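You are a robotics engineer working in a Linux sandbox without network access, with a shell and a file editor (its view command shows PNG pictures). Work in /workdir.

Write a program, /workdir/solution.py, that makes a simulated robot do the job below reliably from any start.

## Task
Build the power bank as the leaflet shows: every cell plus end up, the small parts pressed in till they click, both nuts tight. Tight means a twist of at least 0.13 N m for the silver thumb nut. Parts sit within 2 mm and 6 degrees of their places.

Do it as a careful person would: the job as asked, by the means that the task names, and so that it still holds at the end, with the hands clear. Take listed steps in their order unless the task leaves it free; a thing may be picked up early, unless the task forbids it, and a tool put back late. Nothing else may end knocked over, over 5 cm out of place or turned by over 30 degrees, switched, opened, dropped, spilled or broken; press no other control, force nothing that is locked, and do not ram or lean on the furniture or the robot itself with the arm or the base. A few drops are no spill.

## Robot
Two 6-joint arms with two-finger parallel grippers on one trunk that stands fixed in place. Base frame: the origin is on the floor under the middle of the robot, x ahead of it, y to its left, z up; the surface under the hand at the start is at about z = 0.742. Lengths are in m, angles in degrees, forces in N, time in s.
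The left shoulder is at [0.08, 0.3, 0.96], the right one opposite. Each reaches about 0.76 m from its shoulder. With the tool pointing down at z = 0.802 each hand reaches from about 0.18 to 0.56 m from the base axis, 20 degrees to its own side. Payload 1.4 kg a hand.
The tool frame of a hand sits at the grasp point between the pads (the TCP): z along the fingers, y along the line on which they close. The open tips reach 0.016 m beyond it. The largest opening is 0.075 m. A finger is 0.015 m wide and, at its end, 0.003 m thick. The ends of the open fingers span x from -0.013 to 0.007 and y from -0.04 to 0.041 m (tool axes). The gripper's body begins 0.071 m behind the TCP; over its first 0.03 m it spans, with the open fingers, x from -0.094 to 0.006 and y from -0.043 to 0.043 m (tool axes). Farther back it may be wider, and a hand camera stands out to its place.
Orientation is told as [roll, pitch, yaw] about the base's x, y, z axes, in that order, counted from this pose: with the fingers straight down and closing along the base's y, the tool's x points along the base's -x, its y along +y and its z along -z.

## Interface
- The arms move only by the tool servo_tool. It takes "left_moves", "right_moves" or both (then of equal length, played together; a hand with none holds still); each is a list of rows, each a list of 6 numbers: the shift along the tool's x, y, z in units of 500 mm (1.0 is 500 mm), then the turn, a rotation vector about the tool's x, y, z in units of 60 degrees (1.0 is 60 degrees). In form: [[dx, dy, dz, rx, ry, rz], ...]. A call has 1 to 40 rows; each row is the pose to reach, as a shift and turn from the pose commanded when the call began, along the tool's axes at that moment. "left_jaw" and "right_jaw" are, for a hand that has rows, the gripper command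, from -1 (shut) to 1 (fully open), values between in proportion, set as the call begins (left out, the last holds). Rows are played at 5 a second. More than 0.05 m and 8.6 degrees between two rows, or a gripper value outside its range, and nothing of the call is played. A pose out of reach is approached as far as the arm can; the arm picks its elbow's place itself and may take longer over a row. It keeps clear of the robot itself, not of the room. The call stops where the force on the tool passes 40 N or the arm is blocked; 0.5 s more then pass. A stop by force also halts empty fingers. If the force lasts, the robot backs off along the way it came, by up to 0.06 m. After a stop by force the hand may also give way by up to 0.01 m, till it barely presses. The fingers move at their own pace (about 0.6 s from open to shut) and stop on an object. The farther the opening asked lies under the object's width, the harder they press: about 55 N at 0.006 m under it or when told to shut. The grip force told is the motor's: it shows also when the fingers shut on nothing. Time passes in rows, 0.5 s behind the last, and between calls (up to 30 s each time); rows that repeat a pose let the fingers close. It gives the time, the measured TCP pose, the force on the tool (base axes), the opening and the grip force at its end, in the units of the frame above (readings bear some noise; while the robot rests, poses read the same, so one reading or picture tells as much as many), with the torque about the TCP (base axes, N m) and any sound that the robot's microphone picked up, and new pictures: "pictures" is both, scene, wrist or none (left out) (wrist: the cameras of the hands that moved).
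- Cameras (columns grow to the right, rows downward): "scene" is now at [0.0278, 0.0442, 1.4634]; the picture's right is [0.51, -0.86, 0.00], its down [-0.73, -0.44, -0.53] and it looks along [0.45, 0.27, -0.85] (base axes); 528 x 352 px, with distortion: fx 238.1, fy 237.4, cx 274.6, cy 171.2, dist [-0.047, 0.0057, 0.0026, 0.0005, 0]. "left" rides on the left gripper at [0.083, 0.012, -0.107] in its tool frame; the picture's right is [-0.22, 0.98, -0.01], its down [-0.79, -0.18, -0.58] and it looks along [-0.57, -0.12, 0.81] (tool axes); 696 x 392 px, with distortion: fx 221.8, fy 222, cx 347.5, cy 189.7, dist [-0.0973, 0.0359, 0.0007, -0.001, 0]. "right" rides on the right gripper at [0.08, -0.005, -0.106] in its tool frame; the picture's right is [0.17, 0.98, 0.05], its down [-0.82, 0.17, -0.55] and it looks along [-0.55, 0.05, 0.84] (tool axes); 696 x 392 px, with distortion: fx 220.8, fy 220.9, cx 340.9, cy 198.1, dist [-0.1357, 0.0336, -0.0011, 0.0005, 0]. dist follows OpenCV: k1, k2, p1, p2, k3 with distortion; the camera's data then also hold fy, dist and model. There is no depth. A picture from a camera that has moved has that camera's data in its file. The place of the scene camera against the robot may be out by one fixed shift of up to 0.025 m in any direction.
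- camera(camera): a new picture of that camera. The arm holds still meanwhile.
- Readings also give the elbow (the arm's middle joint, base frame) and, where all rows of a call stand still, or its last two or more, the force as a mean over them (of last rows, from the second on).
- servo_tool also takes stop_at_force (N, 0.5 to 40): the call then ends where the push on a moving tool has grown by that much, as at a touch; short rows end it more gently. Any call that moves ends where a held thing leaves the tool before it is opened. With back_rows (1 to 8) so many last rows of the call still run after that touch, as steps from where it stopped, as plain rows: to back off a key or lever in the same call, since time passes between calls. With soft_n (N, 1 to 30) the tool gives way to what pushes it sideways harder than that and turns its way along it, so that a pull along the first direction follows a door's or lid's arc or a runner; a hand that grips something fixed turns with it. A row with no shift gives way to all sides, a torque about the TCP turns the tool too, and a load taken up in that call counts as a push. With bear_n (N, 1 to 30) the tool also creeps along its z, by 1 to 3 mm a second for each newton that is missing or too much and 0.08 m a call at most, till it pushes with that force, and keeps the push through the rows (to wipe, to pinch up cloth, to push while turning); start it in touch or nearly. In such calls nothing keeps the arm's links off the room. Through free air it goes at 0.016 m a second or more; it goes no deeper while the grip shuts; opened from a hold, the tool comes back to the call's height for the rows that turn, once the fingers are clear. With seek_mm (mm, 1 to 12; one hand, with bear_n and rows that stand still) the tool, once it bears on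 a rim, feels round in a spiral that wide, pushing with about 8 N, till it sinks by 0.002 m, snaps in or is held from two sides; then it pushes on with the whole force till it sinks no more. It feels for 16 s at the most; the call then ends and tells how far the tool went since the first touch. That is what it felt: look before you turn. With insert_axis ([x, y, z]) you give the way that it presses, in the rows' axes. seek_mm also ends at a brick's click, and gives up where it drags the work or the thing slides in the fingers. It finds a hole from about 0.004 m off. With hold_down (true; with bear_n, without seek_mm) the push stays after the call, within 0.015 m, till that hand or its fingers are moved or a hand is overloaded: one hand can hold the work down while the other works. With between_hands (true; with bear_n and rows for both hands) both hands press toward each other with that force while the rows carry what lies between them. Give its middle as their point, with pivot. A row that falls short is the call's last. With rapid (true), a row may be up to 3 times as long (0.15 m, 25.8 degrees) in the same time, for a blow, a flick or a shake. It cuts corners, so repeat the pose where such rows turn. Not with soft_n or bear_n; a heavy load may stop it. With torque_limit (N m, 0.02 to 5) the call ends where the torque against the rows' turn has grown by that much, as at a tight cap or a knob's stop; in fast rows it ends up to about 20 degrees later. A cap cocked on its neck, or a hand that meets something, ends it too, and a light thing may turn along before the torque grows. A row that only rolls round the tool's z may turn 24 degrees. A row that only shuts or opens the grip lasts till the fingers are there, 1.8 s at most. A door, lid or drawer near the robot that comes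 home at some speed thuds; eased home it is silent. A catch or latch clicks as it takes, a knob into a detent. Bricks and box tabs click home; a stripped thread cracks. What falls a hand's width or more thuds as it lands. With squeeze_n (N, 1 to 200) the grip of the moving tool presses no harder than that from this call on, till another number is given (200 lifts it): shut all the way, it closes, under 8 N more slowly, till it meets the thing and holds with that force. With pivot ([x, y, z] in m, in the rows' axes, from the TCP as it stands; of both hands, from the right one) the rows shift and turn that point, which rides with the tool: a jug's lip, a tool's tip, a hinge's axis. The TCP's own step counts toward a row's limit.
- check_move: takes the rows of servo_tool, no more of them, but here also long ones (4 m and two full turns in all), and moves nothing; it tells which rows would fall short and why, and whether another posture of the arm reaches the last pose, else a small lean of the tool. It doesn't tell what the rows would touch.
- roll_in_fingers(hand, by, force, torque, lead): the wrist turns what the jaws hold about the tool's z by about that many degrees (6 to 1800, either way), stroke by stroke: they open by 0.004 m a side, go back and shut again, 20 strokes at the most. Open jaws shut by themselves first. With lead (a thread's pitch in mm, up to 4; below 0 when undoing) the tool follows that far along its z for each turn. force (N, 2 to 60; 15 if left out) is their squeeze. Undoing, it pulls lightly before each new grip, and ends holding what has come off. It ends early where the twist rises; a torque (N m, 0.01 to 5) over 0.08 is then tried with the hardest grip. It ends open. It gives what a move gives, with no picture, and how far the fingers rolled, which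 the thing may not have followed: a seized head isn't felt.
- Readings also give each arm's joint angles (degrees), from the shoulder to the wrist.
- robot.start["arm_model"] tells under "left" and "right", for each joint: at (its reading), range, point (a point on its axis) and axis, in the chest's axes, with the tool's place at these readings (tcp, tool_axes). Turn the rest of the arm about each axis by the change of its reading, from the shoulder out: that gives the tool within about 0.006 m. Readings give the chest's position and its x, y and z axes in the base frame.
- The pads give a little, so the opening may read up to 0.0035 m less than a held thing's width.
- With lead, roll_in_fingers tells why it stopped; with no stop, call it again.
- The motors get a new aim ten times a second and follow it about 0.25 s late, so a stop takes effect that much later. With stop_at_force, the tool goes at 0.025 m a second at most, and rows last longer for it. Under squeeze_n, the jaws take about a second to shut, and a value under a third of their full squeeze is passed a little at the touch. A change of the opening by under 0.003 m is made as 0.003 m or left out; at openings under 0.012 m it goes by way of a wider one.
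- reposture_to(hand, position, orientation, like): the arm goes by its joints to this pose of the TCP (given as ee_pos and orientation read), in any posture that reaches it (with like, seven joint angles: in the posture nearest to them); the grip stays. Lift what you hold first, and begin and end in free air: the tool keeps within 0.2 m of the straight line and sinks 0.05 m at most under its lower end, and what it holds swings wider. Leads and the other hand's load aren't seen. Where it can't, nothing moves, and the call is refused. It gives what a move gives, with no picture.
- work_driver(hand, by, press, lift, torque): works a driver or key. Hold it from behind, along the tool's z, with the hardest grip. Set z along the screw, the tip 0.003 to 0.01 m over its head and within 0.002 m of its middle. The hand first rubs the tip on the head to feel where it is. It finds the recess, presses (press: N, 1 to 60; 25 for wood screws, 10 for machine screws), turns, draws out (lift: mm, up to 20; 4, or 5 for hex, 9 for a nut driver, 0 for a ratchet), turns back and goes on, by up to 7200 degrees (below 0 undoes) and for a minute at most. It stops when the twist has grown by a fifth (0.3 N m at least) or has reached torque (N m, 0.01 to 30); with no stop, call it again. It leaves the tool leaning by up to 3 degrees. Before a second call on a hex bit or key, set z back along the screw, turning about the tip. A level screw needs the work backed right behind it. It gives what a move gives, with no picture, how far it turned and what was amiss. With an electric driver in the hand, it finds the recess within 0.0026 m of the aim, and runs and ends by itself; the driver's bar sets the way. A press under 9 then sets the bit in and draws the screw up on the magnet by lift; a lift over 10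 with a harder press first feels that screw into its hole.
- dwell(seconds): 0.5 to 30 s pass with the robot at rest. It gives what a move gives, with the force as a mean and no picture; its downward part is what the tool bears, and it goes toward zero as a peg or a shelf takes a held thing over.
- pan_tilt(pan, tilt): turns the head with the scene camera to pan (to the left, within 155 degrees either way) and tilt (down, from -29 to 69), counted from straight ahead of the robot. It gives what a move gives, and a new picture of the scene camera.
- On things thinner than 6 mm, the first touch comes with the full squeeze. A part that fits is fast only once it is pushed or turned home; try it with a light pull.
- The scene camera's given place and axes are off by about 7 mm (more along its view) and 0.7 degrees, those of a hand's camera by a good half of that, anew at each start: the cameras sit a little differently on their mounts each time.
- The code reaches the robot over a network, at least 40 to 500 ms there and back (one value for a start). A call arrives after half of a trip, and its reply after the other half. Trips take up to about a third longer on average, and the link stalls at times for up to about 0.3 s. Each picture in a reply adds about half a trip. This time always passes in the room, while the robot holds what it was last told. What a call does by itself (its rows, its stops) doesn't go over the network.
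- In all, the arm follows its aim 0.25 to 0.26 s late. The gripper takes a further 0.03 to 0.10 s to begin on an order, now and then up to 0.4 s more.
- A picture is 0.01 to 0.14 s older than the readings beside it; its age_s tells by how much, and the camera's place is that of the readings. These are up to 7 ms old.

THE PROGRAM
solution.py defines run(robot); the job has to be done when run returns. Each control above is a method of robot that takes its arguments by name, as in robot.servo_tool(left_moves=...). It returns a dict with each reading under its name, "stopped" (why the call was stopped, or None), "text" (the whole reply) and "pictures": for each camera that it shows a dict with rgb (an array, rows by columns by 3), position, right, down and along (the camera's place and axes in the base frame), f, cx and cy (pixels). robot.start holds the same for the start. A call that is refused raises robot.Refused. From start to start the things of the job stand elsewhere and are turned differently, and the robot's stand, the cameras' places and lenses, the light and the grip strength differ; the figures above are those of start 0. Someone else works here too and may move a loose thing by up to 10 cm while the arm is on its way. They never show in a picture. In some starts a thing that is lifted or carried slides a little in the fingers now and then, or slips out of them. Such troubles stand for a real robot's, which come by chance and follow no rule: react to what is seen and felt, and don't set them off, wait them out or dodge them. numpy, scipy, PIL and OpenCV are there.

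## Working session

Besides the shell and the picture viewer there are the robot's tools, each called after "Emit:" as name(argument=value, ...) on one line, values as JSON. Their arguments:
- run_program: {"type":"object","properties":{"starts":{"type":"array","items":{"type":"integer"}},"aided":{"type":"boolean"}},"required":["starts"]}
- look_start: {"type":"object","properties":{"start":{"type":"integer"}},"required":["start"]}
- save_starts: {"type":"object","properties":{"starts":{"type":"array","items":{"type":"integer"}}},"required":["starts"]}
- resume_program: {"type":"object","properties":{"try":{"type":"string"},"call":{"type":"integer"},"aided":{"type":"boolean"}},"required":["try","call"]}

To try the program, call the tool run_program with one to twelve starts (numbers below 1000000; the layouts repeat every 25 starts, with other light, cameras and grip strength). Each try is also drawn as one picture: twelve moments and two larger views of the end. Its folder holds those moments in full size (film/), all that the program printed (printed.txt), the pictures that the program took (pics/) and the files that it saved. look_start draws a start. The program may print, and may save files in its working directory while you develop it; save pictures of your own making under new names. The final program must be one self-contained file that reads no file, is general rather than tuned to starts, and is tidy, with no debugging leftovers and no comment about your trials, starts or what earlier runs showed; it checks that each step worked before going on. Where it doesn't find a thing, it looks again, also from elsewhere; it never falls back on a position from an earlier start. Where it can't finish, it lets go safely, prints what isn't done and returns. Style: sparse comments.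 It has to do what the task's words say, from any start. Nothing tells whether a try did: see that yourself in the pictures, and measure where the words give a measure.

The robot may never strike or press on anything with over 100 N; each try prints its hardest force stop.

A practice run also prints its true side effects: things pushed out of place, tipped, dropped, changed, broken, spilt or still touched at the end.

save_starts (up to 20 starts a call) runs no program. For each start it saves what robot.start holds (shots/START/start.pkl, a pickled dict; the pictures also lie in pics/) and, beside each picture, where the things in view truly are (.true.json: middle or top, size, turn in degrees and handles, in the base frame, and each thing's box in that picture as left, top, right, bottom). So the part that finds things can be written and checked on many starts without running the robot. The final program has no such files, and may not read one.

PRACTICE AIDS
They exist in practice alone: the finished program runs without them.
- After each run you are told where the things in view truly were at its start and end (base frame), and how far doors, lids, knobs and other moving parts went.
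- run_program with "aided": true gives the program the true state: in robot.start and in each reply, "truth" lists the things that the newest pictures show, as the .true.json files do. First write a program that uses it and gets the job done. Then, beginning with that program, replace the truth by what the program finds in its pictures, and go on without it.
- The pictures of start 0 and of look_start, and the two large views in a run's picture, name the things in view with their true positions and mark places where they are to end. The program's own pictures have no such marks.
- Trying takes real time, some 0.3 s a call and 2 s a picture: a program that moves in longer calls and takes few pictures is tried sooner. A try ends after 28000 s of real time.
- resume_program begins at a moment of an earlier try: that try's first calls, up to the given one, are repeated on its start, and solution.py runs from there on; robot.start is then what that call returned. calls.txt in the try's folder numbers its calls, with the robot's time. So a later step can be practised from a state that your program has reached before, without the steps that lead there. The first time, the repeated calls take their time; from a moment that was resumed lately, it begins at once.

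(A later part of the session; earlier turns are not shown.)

```bash
cd /workdir && wc -l src/*.py dev/*.py && cat src/00_geom.py src/40_arm.py
```

```text
   166 src/00_geom.py
    34 src/02_calib.py
   284 src/05_shape.py
   152 src/10_view.py
   214 src/20_map.py
   154 src/25_fit.py
   285 src/30_scene.py
   137 src/40_arm.py
   214 src/50_rig.py
   488 src/60_grasp.py
   272 src/70_job.py
    14 dev/an1.py
    11 dev/an2.py
    29 dev/an3.py
    17 dev/an4.py
    28 dev/an5.py
     7 dev/an6.py
    18 dev/an7.py
    11 dev/d.py
    31 dev/data.py
    11 dev/ed.py
    29 dev/en.py
   126 dev/env.py
    38 dev/fake.py
    16 dev/fr.py
    33 dev/go.py
    80 dev/lib0.py
    16 dev/mk.py
    34 dev/plan.py
    14 dev/rat.py
    18 dev/rec.py
    38 dev/refit.py
    37 dev/rv.py
    66 dev/sfm.py
    62 dev/sfm2.py
    14 dev/sm.py
     4 dev/sol_dev.py
    21 dev/st.py
    27 dev/survey_old.py
    16 dev/t1.py
    10 dev/t10.py
    18 dev/t11.py
    10 dev/t12.py
    15 dev/t2.py
     5 dev/t3.py
    22 dev/t4.py
    10 dev/t5.py
    24 dev/t6.py
    17 dev/t7.py
    41 dev/t8.py
     8 dev/t9.py
    27 dev/top.py
    12 dev/tt.py
  3485 total
"""Builds the power bank with two arms, guided by the hand cameras."""
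import collections
import contextlib
import functools
import heapq
import itertools

import cv2
import numpy as np
import scipy.sparse as sparse
from scipy import linalg
from scipy.spatial import cKDTree
from scipy.spatial.transform import Rotation

cv2.setNumThreads(1)

MM = 0.001
DEG = np.pi / 180
UP = np.array([0.0, 0.0, 1.0])
TABLE_GUESS = 0.742
RANDOM = np.random.default_rng(0)


class Trouble(Exception):
    """A step did not work out."""


# ---------------------------------------------------------------- geometry

def rot(axis, angle):
    angle = np.asarray(angle, float)
    i, j = (axis + 1) % 3, (axis + 2) % 3
    R = np.zeros(angle.shape + (3, 3))
    R[..., axis, axis] = 1
    R[..., i, i] = R[..., j, j] = np.cos(angle)
    R[..., j, i] = np.sin(angle)
    R[..., i, j] = -np.sin(angle)
    return R


def pose(R=np.eye(3), p=(0, 0, 0)):
    R, p = np.asarray(R), np.asarray(p)
    T = np.zeros(np.broadcast_shapes(R.shape[:-2], p.shape[:-1]) + (4, 4))
    T[..., :3, :3], T[..., :3, 3], T[..., 3, 3] = R, p, 1
    return T


def shift(x=0.0, y=0.0, z=0.0):
    return pose(p=(x, y, z))


def spin(axis, angle):
    return pose(rot(axis, angle))


def inv(T):
    R = np.swapaxes(T[..., :3, :3], -1, -2)
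    return pose(R, -(R @ T[..., :3, 3:])[..., 0])


def apply(T, points):
    points = np.asarray(points, float)
    if T.ndim == 2:
        return points @ T[:3, :3].T + T[:3, 3]
    return points @ np.swapaxes(T[..., :3, :3], -1, -2) + T[..., None, :3, 3]


def nudge(d):
    return pose(cv2.Rodrigues(np.asarray(d[3:6], float))[0], d[:3])


def offset(A, B):
    """Shift and rotation vector that lead from pose A to pose B, in A's axes."""
    D = inv(A) @ B
    return np.r_[D[:3, 3], Rotation.from_matrix(D[:3, :3]).as_rotvec()]


def about(point, R):
    return pose(R, point - R @ point)


def skew(v):
    S = np.zeros(v.shape[:-1] + (3, 3))
    S[..., 2, 1], S[..., 0, 2], S[..., 1, 0] = v[..., 0], v[..., 1], v[..., 2]
    return S - np.swapaxes(S, -1, -2)


def norm(v):
    return np.sqrt((np.asarray(v) ** 2).sum(-1))


def unit(v):
    return v / (norm(v)[..., None] + 1e-12)


def wrap(angle, period=2 * np.pi):
    return (angle + period / 2) % period - period / 2


def heading(T):
    return np.arctan2(T[1, 0], T[0, 0])


def tool_axes(yaw, tilt, roll=0.0):
    """Fingers down, leaned by tilt away from the camera towards the direction yaw."""
    return rot(2, yaw) @ rot(0, roll) @ rot(1, np.pi - np.asarray(tilt))


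# ---------------------------------------------------------------- arm kinematics

UPPER, FORE, CRANK = 0.264, np.hypot(0.245, 0.06), np.arctan2(0.06, 0.245)
SHOULDER, WRIST = 0.02, 0.074
HAND = np.array([0.044, 0.0, 0.1663])


def chain(base, q):
    """Tool pose, and a point and the axis of every joint."""
    Z = rot(2, q[0])
    slopes = q[1], q[1] + q[2] - CRANK, q[1] + q[2] + q[3]
    points = [base, base + SHOULDER * Z[:, 0]]
    for length, slope in zip((UPPER, FORE, WRIST), slopes):
        points.append(points[-1] + length * (np.sin(slope) * Z[:, 0] + np.cos(slope) * UP))
    W = Z @ rot(1, slopes[2]) @ rot(0, q[4])
    R = W @ rot(2, q[5])
    axes = [UP, Z[:, 1], Z[:, 1], Z[:, 1], W[:, 0], W[:, 2]]
    return pose(R, points[-1] + R @ HAND), np.array(points + points[-1:]), np.array(axes)


def forward(base, q):
    return chain(base, q)[0]


def jacobian(base, q, point=None):
    T, points, axes = chain(base, q)
    return np.c_[np.cross(axes, (T[:3, 3] if point is None else point) - points), axes].T


def inverse(base, T):
    """Joint angles for tool poses; out of reach, the elbow is straight."""
    R = T[..., :3, :3]
    W = T[..., :3, 3] - R @ HAND - base
    q1 = np.arctan2(W[..., 1], W[..., 0])
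    M = rot(2, -q1) @ R
    q5 = -np.arcsin(np.clip(M[..., 1, 2], -1, 1))
    q6 = np.arctan2(M[..., 1, 0], M[..., 1, 1])
    slope = np.arctan2(M[..., 0, 2], M[..., 2, 2]) % (2 * np.pi)
    r = np.hypot(W[..., 0], W[..., 1]) - SHOULDER - WRIST * np.sin(slope)
    z = W[..., 2] - WRIST * np.cos(slope)
    c = (r * r + z * z - UPPER ** 2 - FORE ** 2) / (2 * UPPER * FORE)
    bend = np.arccos(np.clip(c, -1, 1))
    q2 = np.arctan2(r, z) - np.arctan2(FORE * np.sin(bend), UPPER + FORE * np.cos(bend))
    return np.stack([q1, q2, bend + CRANK, slope - q2 - bend - CRANK, q5, q6], -1)


def joint_room(q):
    low, high = DEG * np.array([[-100, -60, 22, -88, -88, -118], [100, 118, 154, 88, 88, 118]])
    return (np.minimum(q - low, high - q) * [1, 1, 0.5, 1, 1, 1]).min(-1)


def gravity_torque(base, q):
    T, P, axes = chain(base, q)
    centres = np.array([(P[1] + P[2]) / 2, (P[2] + P[3]) / 2, P[4], P[4] + 0.03 * axes[5],
                        apply(T, [-0.035, 0, -0.09])])
    weights = -9.81 * np.array([1.47, 0.98, 0.47, 0.4, 0.7]) * (np.arange(1, 6) >= np.arange(6)[:, None])
    levers = weights @ centres - weights.sum(1)[:, None] * P
    return (np.cross(levers, UP) * axes).sum(1)


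# ---------------------------------------------------------------- moving an arm

SHOULDER_ONLY, WRIST_ONLY = np.eye(6)[1], np.arange(6) > 2


class Arm:
    """An arm driven joint by joint. Its angles are true ones, unless they are called readings."""

    STICTION = DEG * np.array([0.4, 1.0, -0.9, 0.65, 0.6, 0.55])
    DRAG = DEG * np.array([0.25, 0.9, 0.5, 0.5, 0.45, 0.38])
    STIFFNESS = np.array([75, 70, 70, 15, 10, 10])

    def __init__(self, robot, side):
        self.robot, self.side, self.outward = robot, side, 1 if side == "left" else -1
        self.base = np.array([0.06, 0.3 * self.outward, 0.96])
        self.read(robot.start)
        self.command, self.aim = self.read_pose, self.reading
        self.calibration = Calibration(self.base, inv(self.read_pose) @ camera_pose(robot.start["pictures"][side]))
        self.lens = Lens(robot.start["pictures"][side])
        self.bias, self.residual = DEG * np.array([0, -0.25, 0, 0, 0, 0]), np.eye(4)
        self.held, self.grip, self.width, self.heard, self.view = None, None, 0.0, "", None
        self.rest = self.reading

    def read(self, reply):
        angles, s = DEG * np.array(reply[self.side + "_joint angles"]), -self.outward
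        self.reading = (angles[[0, 1, 3, 4, 5, 6]] - [0, 0, 0, 0, np.pi / 2, 0]) * [s, 1, 1, 1, s, s]
        R = Rotation.from_euler("xyz", reply[self.side + "_orientation"], degrees=True).as_matrix()
        self.read_pose = pose(R * [-1, 1, -1], reply[self.side + "_ee_pos"])
        self.gap = reply[self.side + "_finger_gap"]
        self.force, self.torque = np.array(reply[self.side + "_force"]), np.array(reply[self.side + "_ft_torque"])

    @property
    def clicked(self):
        return "snap" in self.heard or "click" in self.heard

    @property
    def q(self):
        return self.reading + self.calibration.error(self.reading)

    @property
    def tool(self):
        return self.tool_at(self.q)

    def tool_at(self, q):
        return self.calibration.stand @ forward(self.base, q) @ self.residual

    def joints(self, T):
        return inverse(self.base, inv(self.calibration.stand) @ T @ inv(self.residual))

    def beside(self, centre, aside=55, distance=0.245, lean=10, turn=0, z=1.0):
        """The joints for a pose whose bearing lies outward of the centre's; left to itself, the pose of rest."""
        s = self.outward
        bearing = s * min(s * np.arctan2(*(centre - self.base)[1::-1]) + aside * DEG, (55 if distance < 0.25 else 40) * DEG)
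        place = (*(self.base + distance * rot(2, bearing)[:, 0])[:2], z)
        return self.joints(pose(tool_axes(bearing + s * turn * DEG, lean * DEG), place))

    def room(self, q):
        return np.minimum(joint_room(q), joint_room(q - self.calibration.values[:6]))

    def aim_for(self, q):
        return q - self.calibration.error(q - self.calibration.values[:6]) + self.bias

    def line(self, T, step=6 * MM):
        """Joint angles along a straight way of the tool."""
        move = offset(self.tool, T)
        count = int(max(norm(move[:3]), 0.15 * norm(move[3:])) / step) + 1
        return self.joints(self.tool @ nudges(np.linspace(0 * move, move, count + 1)[1:]))

    def swung(self, q, height):
        """The joints after the shoulder alone has raised the tool."""
        return q + SHOULDER_ONLY * height / jacobian(self.base, q)[2, 1]

    def yielding(self, q, point, force):
        """How far the aims must lie beyond the joints to exert the force at the point."""
        return force @ jacobian(self.base, q, point)[:3] / self.STIFFNESS

    def hand(self, gap=None, load=None):
        """Balls that cover the hand, its camera and a load, in the tool's frame."""
        shape, grip = load or (self.held and self.held.shape, self.grip)
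        parts = [gripper_balls(round(self.gap if gap is None else gap, 3)), moved(self.calibration.mount, CAMERA_BALLS)]
        return np.concatenate(parts + ([moved(grip, shape.balls())] if shape else []))

    def balls(self, q, hand):
        T, joints, _ = chain(self.base, q)
        links = [np.c_[np.linspace(joints[k], joints[k + 1], 6), [radius] * 6] for k, radius in ((1, 0.06), (2, 0.06), (3, 0.05))]
        return moved(self.calibration.stand, np.concatenate(links + [moved(T @ self.residual, hand)]))

    def play(self, aims, gap=None, **options):
        """Sends the motors through the given aims; returns why that was cut short, if it was."""
        steps, self.view = [(self.aim, self.command)], None
        for aim in aims:
            start, move = steps[-1][0], offset(steps[-1][1], forward(self.base, aim))
            count = int(max(norm(move[:3]) / 0.028, norm(move[3:]) / (8 * DEG), abs(aim - start)[:5].max() / (4 * DEG))) + 1
            steps += [(a, forward(self.base, a)) for a in np.linspace(start, aim, count + 1)[1:]]
        if gap is not None:
            options[self.side + "_jaw"] = float(np.clip(gap / 0.0375 - 1, -1, 1))
        for k in range(1, len(steps), 40):
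            rows = [(offset(self.command, T) / np.repeat([0.5, 60 * DEG], 3)).tolist() for _, T in steps[k:k + 40]]
            reply = self.robot.servo_tool(**{self.side + "_moves": rows}, **options)
            self.aim, self.command = steps[k:k + 40][-1]
            self.read(reply)
            self.heard += str(reply.get("heard") or "")
            if reply["stopped"] or "out of reach" in reply["text"]:
                trace("STOP", reply["stopped"], reply["text"].partition("out of reach")[2][:150])
                self.let_up(reply)
                return reply["stopped"] or f"the {self.side} arm fell short"
        return None

    def let_up(self, reply):
        """Commands the pose that is read, so that the command is known again."""
        self.aim, self.command = self.reading, self.read_pose
        with contextlib.suppress(self.robot.Refused):
            self.read(self.robot.reposture_to(hand=self.side, position=reply[self.side + "_ee_pos"],
                                              orientation=reply[self.side + "_orientation"],
                                              like=reply[self.side + "_joint angles"]))

    def trail(self, path):
        """Aims that lead the joints along the path in spite of their friction."""
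        path = np.array([self.q, *path])
        leads = self.DRAG * np.tanh((path[1:] - path[np.maximum(np.arange(len(path) - 1) - 4, 0)]) / (0.3 * DEG))
        return [self.aim_for(q) + lead for q, lead in zip(path[1:], leads)]

    def shiver(self, aim, joints=1.0, size=2.2, count=14):
        """A fading shiver, which leaves sticky joints at their aim."""
        return [aim + k * self.STICTION * joints for k in np.linspace(size, 0.6, count) * (-1) ** np.arange(count)] + [aim]

    def stir(self, aim, size, count=24):
        """A trembling of all joints about the aim, by which a part finds its way in."""
        swell = size * np.sin(np.linspace(0.5, np.pi, count)) ** 0.5
        phases = np.arange(count)[:, None] * [1.3, 3.1, 2.6, 1.9, 1.5, 2.2] + RANDOM.uniform(0, 7, 6)
        return aim + swell[:, None] * np.sin(phases) * self.STICTION * [0.7, 1, 0.7, 1, 1, 1]

    def picture(self):
        picture = self.robot.camera(camera=self.side)["pictures"][self.side]
        return View(picture, self.calibration, self.reading, self.gap)
```

```bash
cd /workdir && cat src/50_rig.py
```

```text
# ---------------------------------------------------------------- two arms in the room

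class Rig:
    """Moves both arms clear of things and of each other, and looks with their cameras."""

    CRUISE, CHEST_EDGE = 0.135, (0.145, 0.965)
    # Bearing from the work, distance from the shoulder, lean, turn and height of the first looks.
    SURVEY = [(55, 0.30, 5, 0, 0.93), (45, 0.46, 30, -20, 0.96), (22, 0.50, 25, -60, 0.92), (10, 0.42, -10, -95, 0.92),
              (20, 0.33, 0, 0, 0.98), (0, 0.36, 10, 50, 0.92), (-8, 0.46, 15, 85, 0.92), (-20, 0.45, 25, 35, 0.96),
              (0, 0.52, 40, 10, 0.925), (8, 0.40, 25, -10, 0.92)]

    def __init__(self, robot):
        self.robot, self.arms, self.scene = robot, [Arm(robot, side) for side in ("left", "right")], None
        self.last_seen, self.unsure = None, []

    def other(self, arm):
        return self.arms[arm is self.arms[0]]

    def work_centre(self, ahead):
        """Roughly the middle of the work, which lies to the left of the large blue mat."""
        view = View(self.robot.camera(camera="scene")["pictures"]["scene"])
        tone = (view.rgb + 4.0) / np.median(view.rgb[100:250, 150:380] + 4.0, axis=(0, 1))
        v, u = np.nonzero((tone[..., 2] > 1.6 * tone[..., 0]) & (tone[..., 2] > 0.5))
        blue = view.on_level(np.c_[u, v], TABLE_GUESS)
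        blue = blue[norm((blue - ahead)[:, :2]) < 0.45]
        if len(blue) < 300:
            return ahead
        mat = np.median(blue, axis=0)
        return mat + 0.2 * rot(2, 0.6 * np.arctan2(mat[1], mat[0]))[:, 1]

    def survey(self, centre, take):
        """Views from high over the whole work, which both arms take in turn from their rests."""
        views = []
        for arm in self.arms:
            for place in self.SURVEY:
                arm.play([arm.aim_for(arm.beside(centre, *place))] * 3, gap=0.02)
                views.append(take(arm))
            arm.play([arm.aim_for(arm.rest)])
        return views

    def clearance(self, arm, q, hand, skip=()):
        balls = arm.balls(q, hand)
        from_chest = (norm(np.maximum(balls[6:, [0, 2]] - self.CHEST_EDGE, 0)) - balls[6:, 3]).min()
        return min(from_chest, self.scene.clearance(balls, (*skip, *(a.held for a in self.arms))))

    def apart(self, arm, hand):
        """A function that tells how far the arm would be from the other one."""
        other = self.other(arm)
        theirs = other.balls(other.q, other.hand())
        large = theirs[theirs[:, 3] > 0.02]
        tree = cKDTree(theirs[:, :3])

        def distance(q):
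            mine = arm.balls(q, hand)
            mine = np.r_[mine[::4], mine[mine[:, 3] > 0.02]]
            to_large = (norm(mine[:, None, :3] - large[:, :3]) - large[:, 3]).min(1)
            return (np.minimum(to_large, tree.query(mine[:, :3], distance_upper_bound=0.12)[0] - 8 * MM) - mine[:, 3]).min()

        return distance

    def rise(self, arm, q, hand, skip=()):
        """A way up to the cruising height, as straight as reach and room allow."""
        path, wanted = [q], min(self.clearance(arm, q, hand, skip), 0.012)
        choices = sorted(itertools.product((1, 0.5), (0, 0.3, 0.7, 1.2, -0.5), (0, 0.6, -0.6), (0, 2, 4, -3)),
                         key=lambda c: 1 - c[0] + abs(c[1]) + 2 * abs(c[2]) + abs(c[3]) / 3)
        while len(path) < 25:
            T = arm.tool_at(path[-1])
            if (moved(T, hand) @ [0, 0, 1, -1]).min() > self.scene.level + self.CRUISE:
                break
            inward, step, best = unit((arm.base - T[:3, 3]) * [1, 1, 0]), min(4 + 2 * len(path), 20) * MM, (-9, None)
            side = np.cross(UP, inward)
            for up, back, aside, lean in choices:
                turn = about(T[:3, 3], cv2.Rodrigues(side * lean * step)[0])
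                q = arm.joints(shift(*step * (up * UP + back * inward + aside * side)) @ turn @ T)
                if arm.room(q) >= min(arm.room(path[-1]), 2 * DEG):
                    best = max(best, (self.clearance(arm, q, hand, skip), q), key=lambda item: item[0])
                    if best[0] > wanted - 0.5 * MM:
                        break
            if best[1] is None:
                best = wanted, path[-1] - 2 * step * SHOULDER_ONLY
            wanted = min(max(wanted, best[0] - 4 * MM), 0.012)
            path.append(best[1])
        return path

    def route(self, arm, goal, hand, skip):
        """A free way for the arm, as the part that leaves the work and the rest, or None."""
        def between(a, b):
            return list(np.linspace(a, b, int(abs(b - a).max() / (2.4 * DEG)) + 2)[1:])

        def free(q):
            return (apart(q) > distance and (moved(arm.tool_at(q), hand) @ [0, 0, 1, -1]).min() > self.scene.level + 0.05
                    and self.clearance(arm, q, hand) > 0.02)

        apart = self.apart(arm, hand)
        distance = min(0.045, apart(arm.q) - 2 * MM)
        up, down = (list(itertools.takewhile(lambda q: apart(q) > distance, self.rise(arm, q, balls, skip)))
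                    for q, balls in ((arm.q, arm.hand()), (goal, hand)))
        if not down or not up:
            return None
        ends = [(q, down[:k][::-1]) for k, q in enumerate(down) if free(q)]
        tucked = [q + share * (arm.rest - q) * [0, 1, 1, 1, 1, 0] for q in (up[-1], down[-1]) for share in (0.2, 0.5, 1)]
        around = [q + RANDOM.normal(0, size * DEG, 6) for q in (up[-1], down[-1]) for size in np.linspace(4, 25, 15)]
        nodes = (ends or [(down[-1], down[:-1][::-1])]) + [(q, None) for q in tucked + around if arm.room(q) > 0 and free(q)]
        starts = [k for k, q in enumerate(up) if free(q)] or [len(up) - 1]
        queue, reached, order = [], set(), itertools.count()

        def expand(cost, first, path):
            for k, (q, tail) in enumerate(nodes):
                total = cost + norm(q - (first + path)[-1])
                heapq.heappush(queue, (total + norm(q - goal), next(order), total, k, first, path))

        for k in starts:
            expand(norm(up[k] - up[0]), up[:k + 1], [])
        while queue:
            _, _, cost, k, first, path = heapq.heappop(queue)
            steps = between((first + path)[-1], nodes[k][0])
            if k not in reached and all(map(free, steps[:-1])):
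                if nodes[k][1] is not None:
                    return first[1:], path + steps + nodes[k][1]
                reached.add(k)
                expand(cost, first, path + steps)
        return None

    def travel(self, arm, goal, gap=None, skip=()):
        hand, other = arm.hand(gap), self.other(arm)
        way = self.route(arm, goal, hand, skip)
        if way is None and goal is not arm.rest:
            for mover in (other,) if self.route(other, other.rest, other.hand(), ()) else (arm, other):
                self.park(mover)
            way = self.route(arm, goal, hand, skip)
        if way is None:
            raise Trouble(f"the {arm.side} arm finds no free way")
        up, onward = way
        if up and gap is not None:
            self.follow(arm, arm.trail(up))
            up = []
        aims = arm.trail(up + onward)
        self.follow(arm, aims + aims[-1:], gap=gap)

    def follow(self, arm, aims, **options):
        self.other(arm).view = None
        stopped = arm.play(aims, **options)
        if arm.held and arm.gap < 0.6 * arm.width:
            thing, arm.held = arm.held, None
            thing.T = arm.tool @ arm.grip
            self.lose(thing, "slipped out of the fingers")
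        if stopped:
            raise Trouble(stopped)

    def lose(self, thing, how):
        self.scene.things.remove(thing)
        self.last_seen = thing.middle
        raise Trouble(f"the {thing} {how}")

    def make_room(self, arm, path):
        if min(map(self.apart(arm, arm.hand()), path)) < 0.04:
            self.park(self.other(arm))

    def park(self, arm):
        self.travel(arm, arm.rest)

    def look(self, arm):
        """A placed view from where the arm stands; it also tells where the hand truly is."""
        if arm.view is None:
            view = arm.view = arm.picture()
            view.mask_hand(2)
            self.scene.landmarks.place(view)
            view.cov = view.cov + np.diag(np.repeat([0.05 * MM, 0.02 * DEG], 3) ** 2)
            arm.residual = inv(arm.calibration.stand @ forward(arm.base, arm.q)) @ view.tool
        if arm.held:
            arm.held.T = arm.tool @ arm.grip
        arm.view.hands = self.hand_planes(self.other(arm))
        return arm.view

    @staticmethod
    def hand_planes(arm):
        camera = apply(arm.calibration.mount, corners((-0.024, -0.024, -0.04), (0.024, 0.07, 0))[[0, 2, 4, 6, 1, 3, 5, 7]])
        return hull_planes(apply(arm.tool, np.r_[hand_hulls(arm.gap), [camera]])) + [0, 0, 0, 0.5 * MM]

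    def watch(self, arm, points, eyes=(), slopes=(25, 60), near=0.13, skip=()):
        """Brings the arm's camera to where it sees the points well, across the sight of the given eyes."""
        middle, lens, hand = points.mean(0), arm.lens, arm.hand()
        own = hull_planes(hand_hulls(arm.gap)) + [0, 0, 0, 8 * MM]
        solids = np.concatenate([self.hand_planes(self.other(arm))] + [
            thing.shape.planes(thing.T) - [0, 0, 0, MM] for thing in self.scene.things
            if thing not in skip and norm(thing.middle - middle) < 0.15 + thing.radius])
        lean, turn, roll, distance, u, v = RANDOM.uniform((-15, -180, -25, near, 0.15, 0.12), (55, 180, 25, 0.4, 0.85, 0.85), (12000, 6)).T
        R = tool_axes(turn * DEG, lean * DEG, roll * DEG)
        sights = apply(arm.calibration.mount, unit(lens.rays(np.c_[u, v] * lens.size)) * distance[:, None])
        tools = np.r_[[arm.tool], pose(R, middle - (R @ sights[..., None])[..., 0])]
        q, cameras = arm.joints(tools), tools @ arm.calibration.mount
        ways = cameras[:, :3, 3] - middle
        slope = np.arcsin(unit(ways)[:, 2]) / DEG
        worth = (arm.room(q) > 5 * DEG) * np.exp(-abs(slope - np.clip(slope, *slopes)) / 15) / np.maximum(norm(ways), near)
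        for eye in eyes:
            worth *= norm(np.cross(unit(ways), unit(eye - middle)))
        worth *= (tools[:, 2, 3] > self.scene.level + 0.075) * np.where(np.arange(len(q)), 1, 1.3)
        best, apart = (0.0, None), self.apart(arm, hand)
        for k in np.argsort(-worth)[:400]:
            if worth[k] <= best[0]:
                break
            uv, eye = lens.project(apply(inv(cameras[k]), points)), cameras[k, :3, 3]
            seen = (abs(uv / lens.size - 0.5) < 0.45).all(1) & ~hidden(eye, points, solids)
            seen &= ~hidden(arm.calibration.mount[:3, 3], apply(inv(tools[k]), points), own)
            if (worth[k] * seen.mean() > best[0] and self.clearance(arm, q[k], hand) > 0.025 - 0.01 * (k == 0)
                    and apart(q[k]) > 0.07 - 0.02 * (k == 0)):
                best = worth[k] * seen.mean(), k
        if best[1] is None:
            return False
        if best[1]:
            self.travel(arm, q[best[1]])
        return True
```

```bash
cd /workdir && sed -n 1,260p src/60_grasp.py
```

```text
# ---------------------------------------------------------------- choosing grasps

# Place (x, y), direction and width of each pinch, the heights of the fingertips and of the part there, and a cost.
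PINCHES = {
    "pink cell": [(0, 0, 0, 18, 55, 65, 0)],
    "green cell": [(0, 0, 0, 18, 55, 65, 0)],
    "contact plate": [(x, 0, 0, 44, z, 4, abs(x) / 25 + (z == 0)) for x in (0, -20, 20, -40, 40) for z in (-2.5, 0)],
    "charge board": [(x, 0, 0, 36, 0.3, 2.6, abs(x) / 25) for x in (0, -16, 16)],
    "lamp chip": [(0, 0, turn, 18, 2, 5, 0) for turn in (0, 90)],
    "port block": [(0, 0, 0, 30, 6, 15, 0), (0, 0, 90, 16, 6, 15, 0)],
    "sleeve": [(x, 0, 0, 54, 52, 70, abs(x) / 25) for x in (0, -20, 20, -40, 40)],
    "top plate": [(x, 0, 0, 54, 0.5, 6, abs(x) / 25) for x in (0, -20, 20, -40, 40)],
    "nut": [(0, 0, 0, 20, 4.5, 13, 0)],
    "button": [(0, 0, 0, 12.3, 7.5, 14, 0)],
    "dome": [(0, 0, 0, 25.8, 7.5, 13.2, 0)],
}
SYMMETRY = {"lamp chip": 4, "port block": 2, "sleeve": 2}
PAD = MM * np.array([(x, 0, z) for x in np.arange(-9, 6.6, 0.5) for z in np.arange(-5, 14.1, 0.5) if z + abs(x) < 20])
# A hand that comes with a twist turns the part into line as it shuts.
Grasp = collections.namedtuple("Grasp", "T approach width opening cost")
Plan = collections.namedtuple("Plan", "cost thing arm grasp goal")


def grasps(thing):
    """The poses of a hand that pinches the thing as it lies, in the thing's frame."""
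    return grasps_from(thing.shape, (0, 0, 1) if thing.upright else tuple(thing.T[2, :3].round(2)))


@functools.lru_cache(4)
def grasps_from(shape, up):
    found, scale, upright = [], shape.scale, up == (0, 0, 1)
    for x, y, turn, width, tip, top, cost in PINCHES[shape.name]:
        axes = rot(2, np.arange(turn, 360, 15 if shape.round else 180) * DEG)[:, :, 1]
        axes = axes[abs(axes @ up) < 0.14]
        ahead = unit(np.cross(axes, up))
        frames = pose(np.stack([ahead, axes, np.cross(ahead, axes)], -1), scale * np.array([x, y, (tip + top) / 2]))
        depth = (top - tip) / 2 if upright else np.clip(-((shape.edges[:, :3] - frames[:1, :3, 3].sum(0) / scale) @ up).min() - 1.5, 1, 4.5)
        for lean, twist in itertools.product(range(-45, 71, 5), (0, 12, -12, 24, -24, 35, -35) if upright and shape.box[1, :2].max() > 14 else (0,)):
            pad = PAD @ tool_axes(0, lean * DEG).T
            z = -depth * scale - pad[:, 2].min()
            touching = pad[(pad[:, 2] + z > -(tip + top) / 2 * scale) & (pad[:, 2] + z < depth * scale)]
            T = pose(tool_axes(0, lean * DEG), (-touching[:, 0].mean(), 0, z))
            opening = width * scale / np.cos(twist * DEG) + 16 * MM * abs(np.tan(twist * DEG)) + 14 * MM
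            found += [Grasp(*poses, width * scale, min(opening, 0.075), cost + (lean / 50) ** 2 + abs(twist) / 8)
                      for poses in frames[:, None] @ spin(2, [0, twist * DEG]) @ T if opening < 0.084]
    return found


def alike(shape, T):
    """All poses in which the shape looks the same."""
    count = 24 if shape.round else SYMMETRY.get(shape.name, 1)
    return T @ spin(2, np.arange(count) * 2 * np.pi / count)


class Handler(Rig):
    """Picks parts up and steers them to their places."""

    STRADDLE, PITCH, TIGHT = 0.036, 0.75 * MM, 0.22
    setbacks = 0

    def strain(self, arm, tools, lift, thing, slant=0.25):
        """A cost that grows as the tool poses, also when lifted, near the arm's limits; endless where the hand has no room."""
        outer = np.r_[apply(arm.calibration.mount, corners((-0.023, -0.023, -0.03), (0.023, 0.023, 0))),
                      corners(*PALM[1]), [(-0.044, 0, -0.2), (0.02, 0, -0.12)]]
        costs = np.full(tools.shape[:-2], np.inf)
        fine = (abs(tools[..., 2, 1]) < slant) & ((tools[..., 2, :3] @ outer.T).min(-1) + tools[..., 2, 3] > self.scene.level)
        room = np.minimum(*(arm.room(arm.joints(shift(z=z) @ tools[fine])) for z in (0, lift)))
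        fine[fine] = room > 0
        costs[fine] = np.where(self.scene.inside(apply(tools[fine], outer), thing).any(-1), np.inf,
                               3 * np.exp(-room[room > 0] / (7 * DEG)) + 0.6 * abs(tools[fine][:, 2, 1]) / slant ** 2)
        return costs

    def choose_grasp(self, thing, goal, release, hover):
        """The cheapest plan to take the thing to the goal, over which the hand works between two heights."""
        shape, rooms, options = thing.shape, {}, []
        candidates, goals = grasps(thing), alike(shape, goal)
        poses, approaches = (np.array(column) for column in list(zip(*candidates))[:2])

        def crowding(arm, T, gap):
            key = arm, round(gap, 3), T.round(3).tobytes()
            if key not in rooms:
                rooms[key] = self.clearance(arm, arm.joints(T), arm.hand(gap, (None, None)), [thing])
            return 1.5 * np.exp(-rooms[key] / (4 * MM)) if rooms[key] > -MM else np.inf

        for arm in self.arms:
            picking = self.strain(arm, thing.T @ approaches, (20 if "cell" in shape.name else 5) * MM, thing)
            picking += [grasp.cost for grasp in candidates] + RANDOM.uniform(0, min(self.setbacks, 3), len(poses))
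            costs = picking + 1.5 * self.strain(arm, shift(z=release) @ goals[:, None] @ poses, hover - release, thing)
            options += [Plan(costs[i, k], thing, arm, candidates[k], goals[i]) for i, k in np.argwhere(costs < 16)]
        best = Plan(np.inf, thing, None, None, None)
        for cost, _, arm, grasp, T in sorted(options, key=lambda plan: plan.cost):
            if cost > best.cost:
                break
            cost += crowding(arm, thing.T @ grasp.approach, grasp.opening)
            if cost < best.cost:
                cost += crowding(arm, shift(z=release) @ T @ grasp.T, grasp.width + 0.005)
                turned = moved(shift(z=3 * MM) @ thing.T @ grasp.approach @ inv(grasp.T), shape.balls())
                if cost < best.cost and (np.allclose(grasp.T, grasp.approach) or self.scene.clearance(turned, [thing]) > 0):
                    best = Plan(cost, thing, arm, grasp, T)
        return best

    def ease(self, thing, spots, candidates, costs):
        """For each spot, the least cost of holding the thing there in one of the grasps, whose other costs are given by arm."""
        total = np.full(spots.shape[:-2], np.inf)
        for arm in self.arms:
            level = [self.strain(arm, spots[::-(len(spots) // 5 + 1)] @ grasp.T, 0, thing).min() if cost < 16 else np.inf
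                     for grasp, cost in zip(candidates, costs[arm])]
            for k in np.argsort(costs[arm] + level)[:min(12, np.isfinite(level).sum())]:
                total = np.minimum(total, costs[arm][k] + self.strain(arm, spots @ candidates[k].T, 5 * MM, thing))
        return total

    def choose_stopover(self, thing, task=None, lie=np.eye(3)):
        """A plan that sets the thing down where a new grasp can go on with the task; its cost covers both."""
        shape, start, candidates = thing.shape, thing.T, grasps(thing)
        spots = self.scene.free_spots(thing)[:, None] @ spin(2, np.arange(24) * 15 * DEG) @ resting(shape, lie, 0)
        best = Plan(np.inf, thing, None, None, None)
        if not candidates or not len(spots):
            return best
        _, approaches, _, _, own = (np.array(column) for column in zip(*candidates))
        remoteness = sum(norm(spots[..., :2, 3] - arm.base[:2]) for arm in self.arms)
        costs = self.ease(thing, spots, candidates, {arm: own + self.strain(arm, start @ approaches, 5 * MM, thing) for arm in self.arms})
        costs += 3 * remoteness + RANDOM.uniform(0, 0.5, costs.shape)
        if task:
            goal, release, hover = task
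            candidates = candidates[::24 if shape.round else 1]
            poses, _, _, _, own = (np.array(column) for column in zip(*candidates))
            tools = shift(z=release) @ alike(shape, goal)[:, None] @ poses
            going = self.ease(thing, spots, candidates, {arm: own + self.strain(arm, tools, hover - release, thing).min(0) for arm in self.arms})
            costs += np.min([np.roll(going, k, 1) for k in range(0, 24, 24 // len(tools))], axis=0, initial=30)
        for tried in range(25):
            k = np.unravel_index(costs.argmin(), costs.shape)
            if costs[k] == np.inf or (tried > 5 and (best.cost < 30 or best.arm is None)):
                break
            costs += 3 * np.exp(-norm(spots[..., :3, 3] - spots[k][:3, 3]) / 0.05 - norm(spots[..., :3, 0] - spots[k][:3, 0]) * (not shape.round))
            plan = self.choose_grasp(thing, spots[k], MM, 8 * MM)
            thing.T = spots[k]
            onward = min(self.choose_grasp(thing, *task).cost, 30 + 20 * remoteness[k]) if task and plan.arm else 3 * remoteness[k]
            thing.T = start
            best = min(best, plan._replace(cost=plan.cost + onward), key=lambda plan: plan.cost)
        return best

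    def choose_turn(self, thing):
        """A plan that sets the thing down as much nearer to upright as one grasp can turn it."""
        for tilt in (0, 10) if thing.T[2, 2] > -0.5 else (90, 100) if len(thing.shape.lies) > 2 else (60, 70, 80, 90):
            lies = [rot(axis, sign * tilt * DEG) for axis in (0, 1) for sign in (1, -1)][:1 if thing.shape.round or not tilt else 4]
            plan = min((self.choose_stopover(thing, lie=lie) for lie in lies), key=lambda plan: plan.cost)
            if plan.arm:
                break
        return plan

    def settle(self, arm, goal, miss, tries=6):
        """Steers the joints to the goal till the miss, in shares of what is allowed, is small enough."""
        aim, T = arm.aim_for(goal), arm.tool_at(goal)
        way = arm.trail(arm.line(T))
        self.make_room(arm, [goal])
        for k in range(tries):
            self.follow(arm, way + arm.shiver(aim))
            self.look(arm)
            trace("   miss", (arm.tool - T)[:3, 3] / MM, round(miss(), 1), round(arm.view.support))
            if miss() < 1 + 0.2 * k:
                break
            aim, way = aim + (arm.joints(T) - arm.q) / min(1.2 + 0.6 * k, 2.5), []

    def confirm(self, arm, thing):
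        """Makes sure that the thing still lies where it was seen."""
        views, before = [self.look(arm)], thing.T
        fit([thing.doubt(3, 0.5, 0.5, 3)], views, self.scene.things)
        rating = likeness(thing, views, self.scene.things)(thing.T[None], 0)[0]
        if rating < 0.4:
            rival = Thing(thing.shape, before).doubt(5, 0.5, 0.5, 6)
            others = [other for other in self.scene.things if other is not thing]
            better = search(rival, views, others, 400)
            if better > 1.15 * rating:
                fit([rival], views, others)
                thing.T, rating = rival.T, better
        trace("  seen", (thing.T - before)[:3, 3] / MM, round(rating, 2), round(thing.agreement, 2), round(arm.view.support))
        if rating < 0.22:
            self.lose(thing, "is no longer where it was")
        if norm(thing.T[:3, 3] - before[:3, 3]) > 7 * MM:
            raise Trouble(f"the {thing} has moved")

    def pick(self, plan):
        _, thing, arm, grasp, _ = plan
        above = self.rise(arm, arm.joints(thing.T @ grasp.approach), arm.hand(grasp.opening), [thing])
        self.travel(arm, above[min(3, len(above) - 1)], grasp.opening)
        self.confirm(arm, thing)
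        T = thing.T @ grasp.approach
        allowed = MM * np.array([1.5, 1.5, 1.5 if T[2, 3] > self.scene.level + 0.05 and thing.radius > 0.03 else 0.6])
        self.settle(arm, arm.joints(T), lambda: (abs(arm.tool - T)[:3, 3] / allowed).max())
        self.confirm(arm, thing)
        self.follow(arm, [arm.aim] * 9, gap=0, squeeze_n=6)
        self.follow(arm, [arm.aim] * 2, gap=0, squeeze_n=30)
        trace("  gap", arm.gap / MM, round(grasp.width / MM, 1))
        if not -4 * MM < arm.gap - grasp.width < 2 * MM:
            self.follow(arm, [arm.aim] * 4, gap=max(grasp.opening, arm.gap + 8 * MM))
            self.back_off(arm, thing)
            self.lose(thing, "was not caught well")
        grip = inv(self.look(arm).tool) @ thing.T @ grasp.approach @ inv(grasp.T)
        arm.held, arm.grip, arm.width = thing, shift(y=(inv(grasp.T) - grip)[1, 3]) @ grip, arm.gap
        self.gauge(arm, slip=(0.5, 0.5))

    def gauge(self, arm, base=None, slip=(1.5, 2.0)):
        """Finds the held part, and with both cameras the base that it goes on, in new pictures."""
        views, held, trials = [self.look(a) for a in (self.arms if base else [arm])], arm.held, []
        R, p = inv(arm.grip)[:3, :3], inv(arm.grip)[:3, 3]
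        for slide, swing in slip, (4, 8):
            lever = np.block([[R, skew(p) @ R], [0 * R, R]]) * np.r_[MM * np.array([slide, 0.6, slide]), DEG * np.array([0.7, swing, 0.7])]
            held.T, held.cov = arm.tool @ arm.grip, lever @ lever.T
            trials.append((search(held, views, self.scene.things) * 0.85 ** len(trials), held.T, held.cov))
            if trials[0][0] > 0.45:
                break
        held.rating, held.T, held.cov = max(trials, key=lambda trial: trial[0])
        before = base and base.T
        fit([held] + ([base.doubt(0.7, 0.1, 0.01, 0.7)] if base else []), views, self.scene.things, loose_views=True)
        if base:
            self.scene.move_stack(base, before)
        trace("   gauge", offset(arm.grip, inv(arm.view.tool) @ held.T) / np.repeat([MM, DEG], 3), [round(100 * t[0]) for t in trials], round(held.agreement, 2), base and (offset(before, base.T)[[0, 1, 5]] / [MM, MM, DEG], round(float(base.agreement), 2)))
        arm.residual = inv(arm.calibration.stand @ forward(arm.base, arm.q)) @ arm.view.tool
        arm.grip = inv(arm.tool) @ held.T

    def trim(self, arm, miss, tolerance):
        """Steers by the wrist alone, which moves finest, till the miss is within the tolerance."""
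        for k in range(5):
            now = miss(arm.q)
            trace("    trim", now / MM, round(arm.view.support))
            if abs(now).max() < tolerance * (1 + 0.15 * k):
                break
            J = np.array([(miss(arm.q + step) - now) * 1000 for step in np.diag(WRIST_ONLY) / 1000]).T
            step = np.linalg.solve(J.T @ J + 1e-4 * np.eye(6), -J.T @ now) * (0.7 if k else 0.95)
            self.follow(arm, arm.shiver(arm.aim + np.clip(step, -1.5 * DEG, 1.5 * DEG), WRIST_ONLY))
            self.look(arm)

    def enter(self, arm, seat, entry, play, hover=3.5 * MM):
        """Lines the held part up over its seat, whose mouth is at the height entry, and tells whether it went in."""
        held = arm.held
        keys = held.shape.bounds() * [not held.shape.round, 0, 0]

        def aside(T):
            return (apply(T, keys) - apply(seat.at(), keys))[:, :2].ravel()

        def landing(q):
            return arm.swung(q, (seat.at(entry) - arm.tool_at(q) @ arm.grip)[2, 3])

        def miss(q):
            return aside(arm.tool_at(landing(q)) @ arm.grip)

        def inside():
            self.look(arm)
            depth = seat.at(entry)[2, 3] - apply(held.T, keys)[:, 2].max()
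            trace("   depth", offset(seat.at(entry), held.T) / np.repeat([MM, DEG], 3), arm.force)
            if entry < 2.5 * MM:
                return depth > -MM and abs(aside(held.T)).max() < play + 0.5 * MM
            return depth > min(0.6 * entry, 2 * MM) and abs(aside(held.T)).max() < play + 1.5 * MM

        self.gauge(arm, seat.base)
        if not self.can_hold(arm, seat.at(seat.release), -2.5 * MM):
            return False
        self.settle(arm, arm.swung(arm.joints(seat.at(entry) @ inv(arm.grip)), hover),
```

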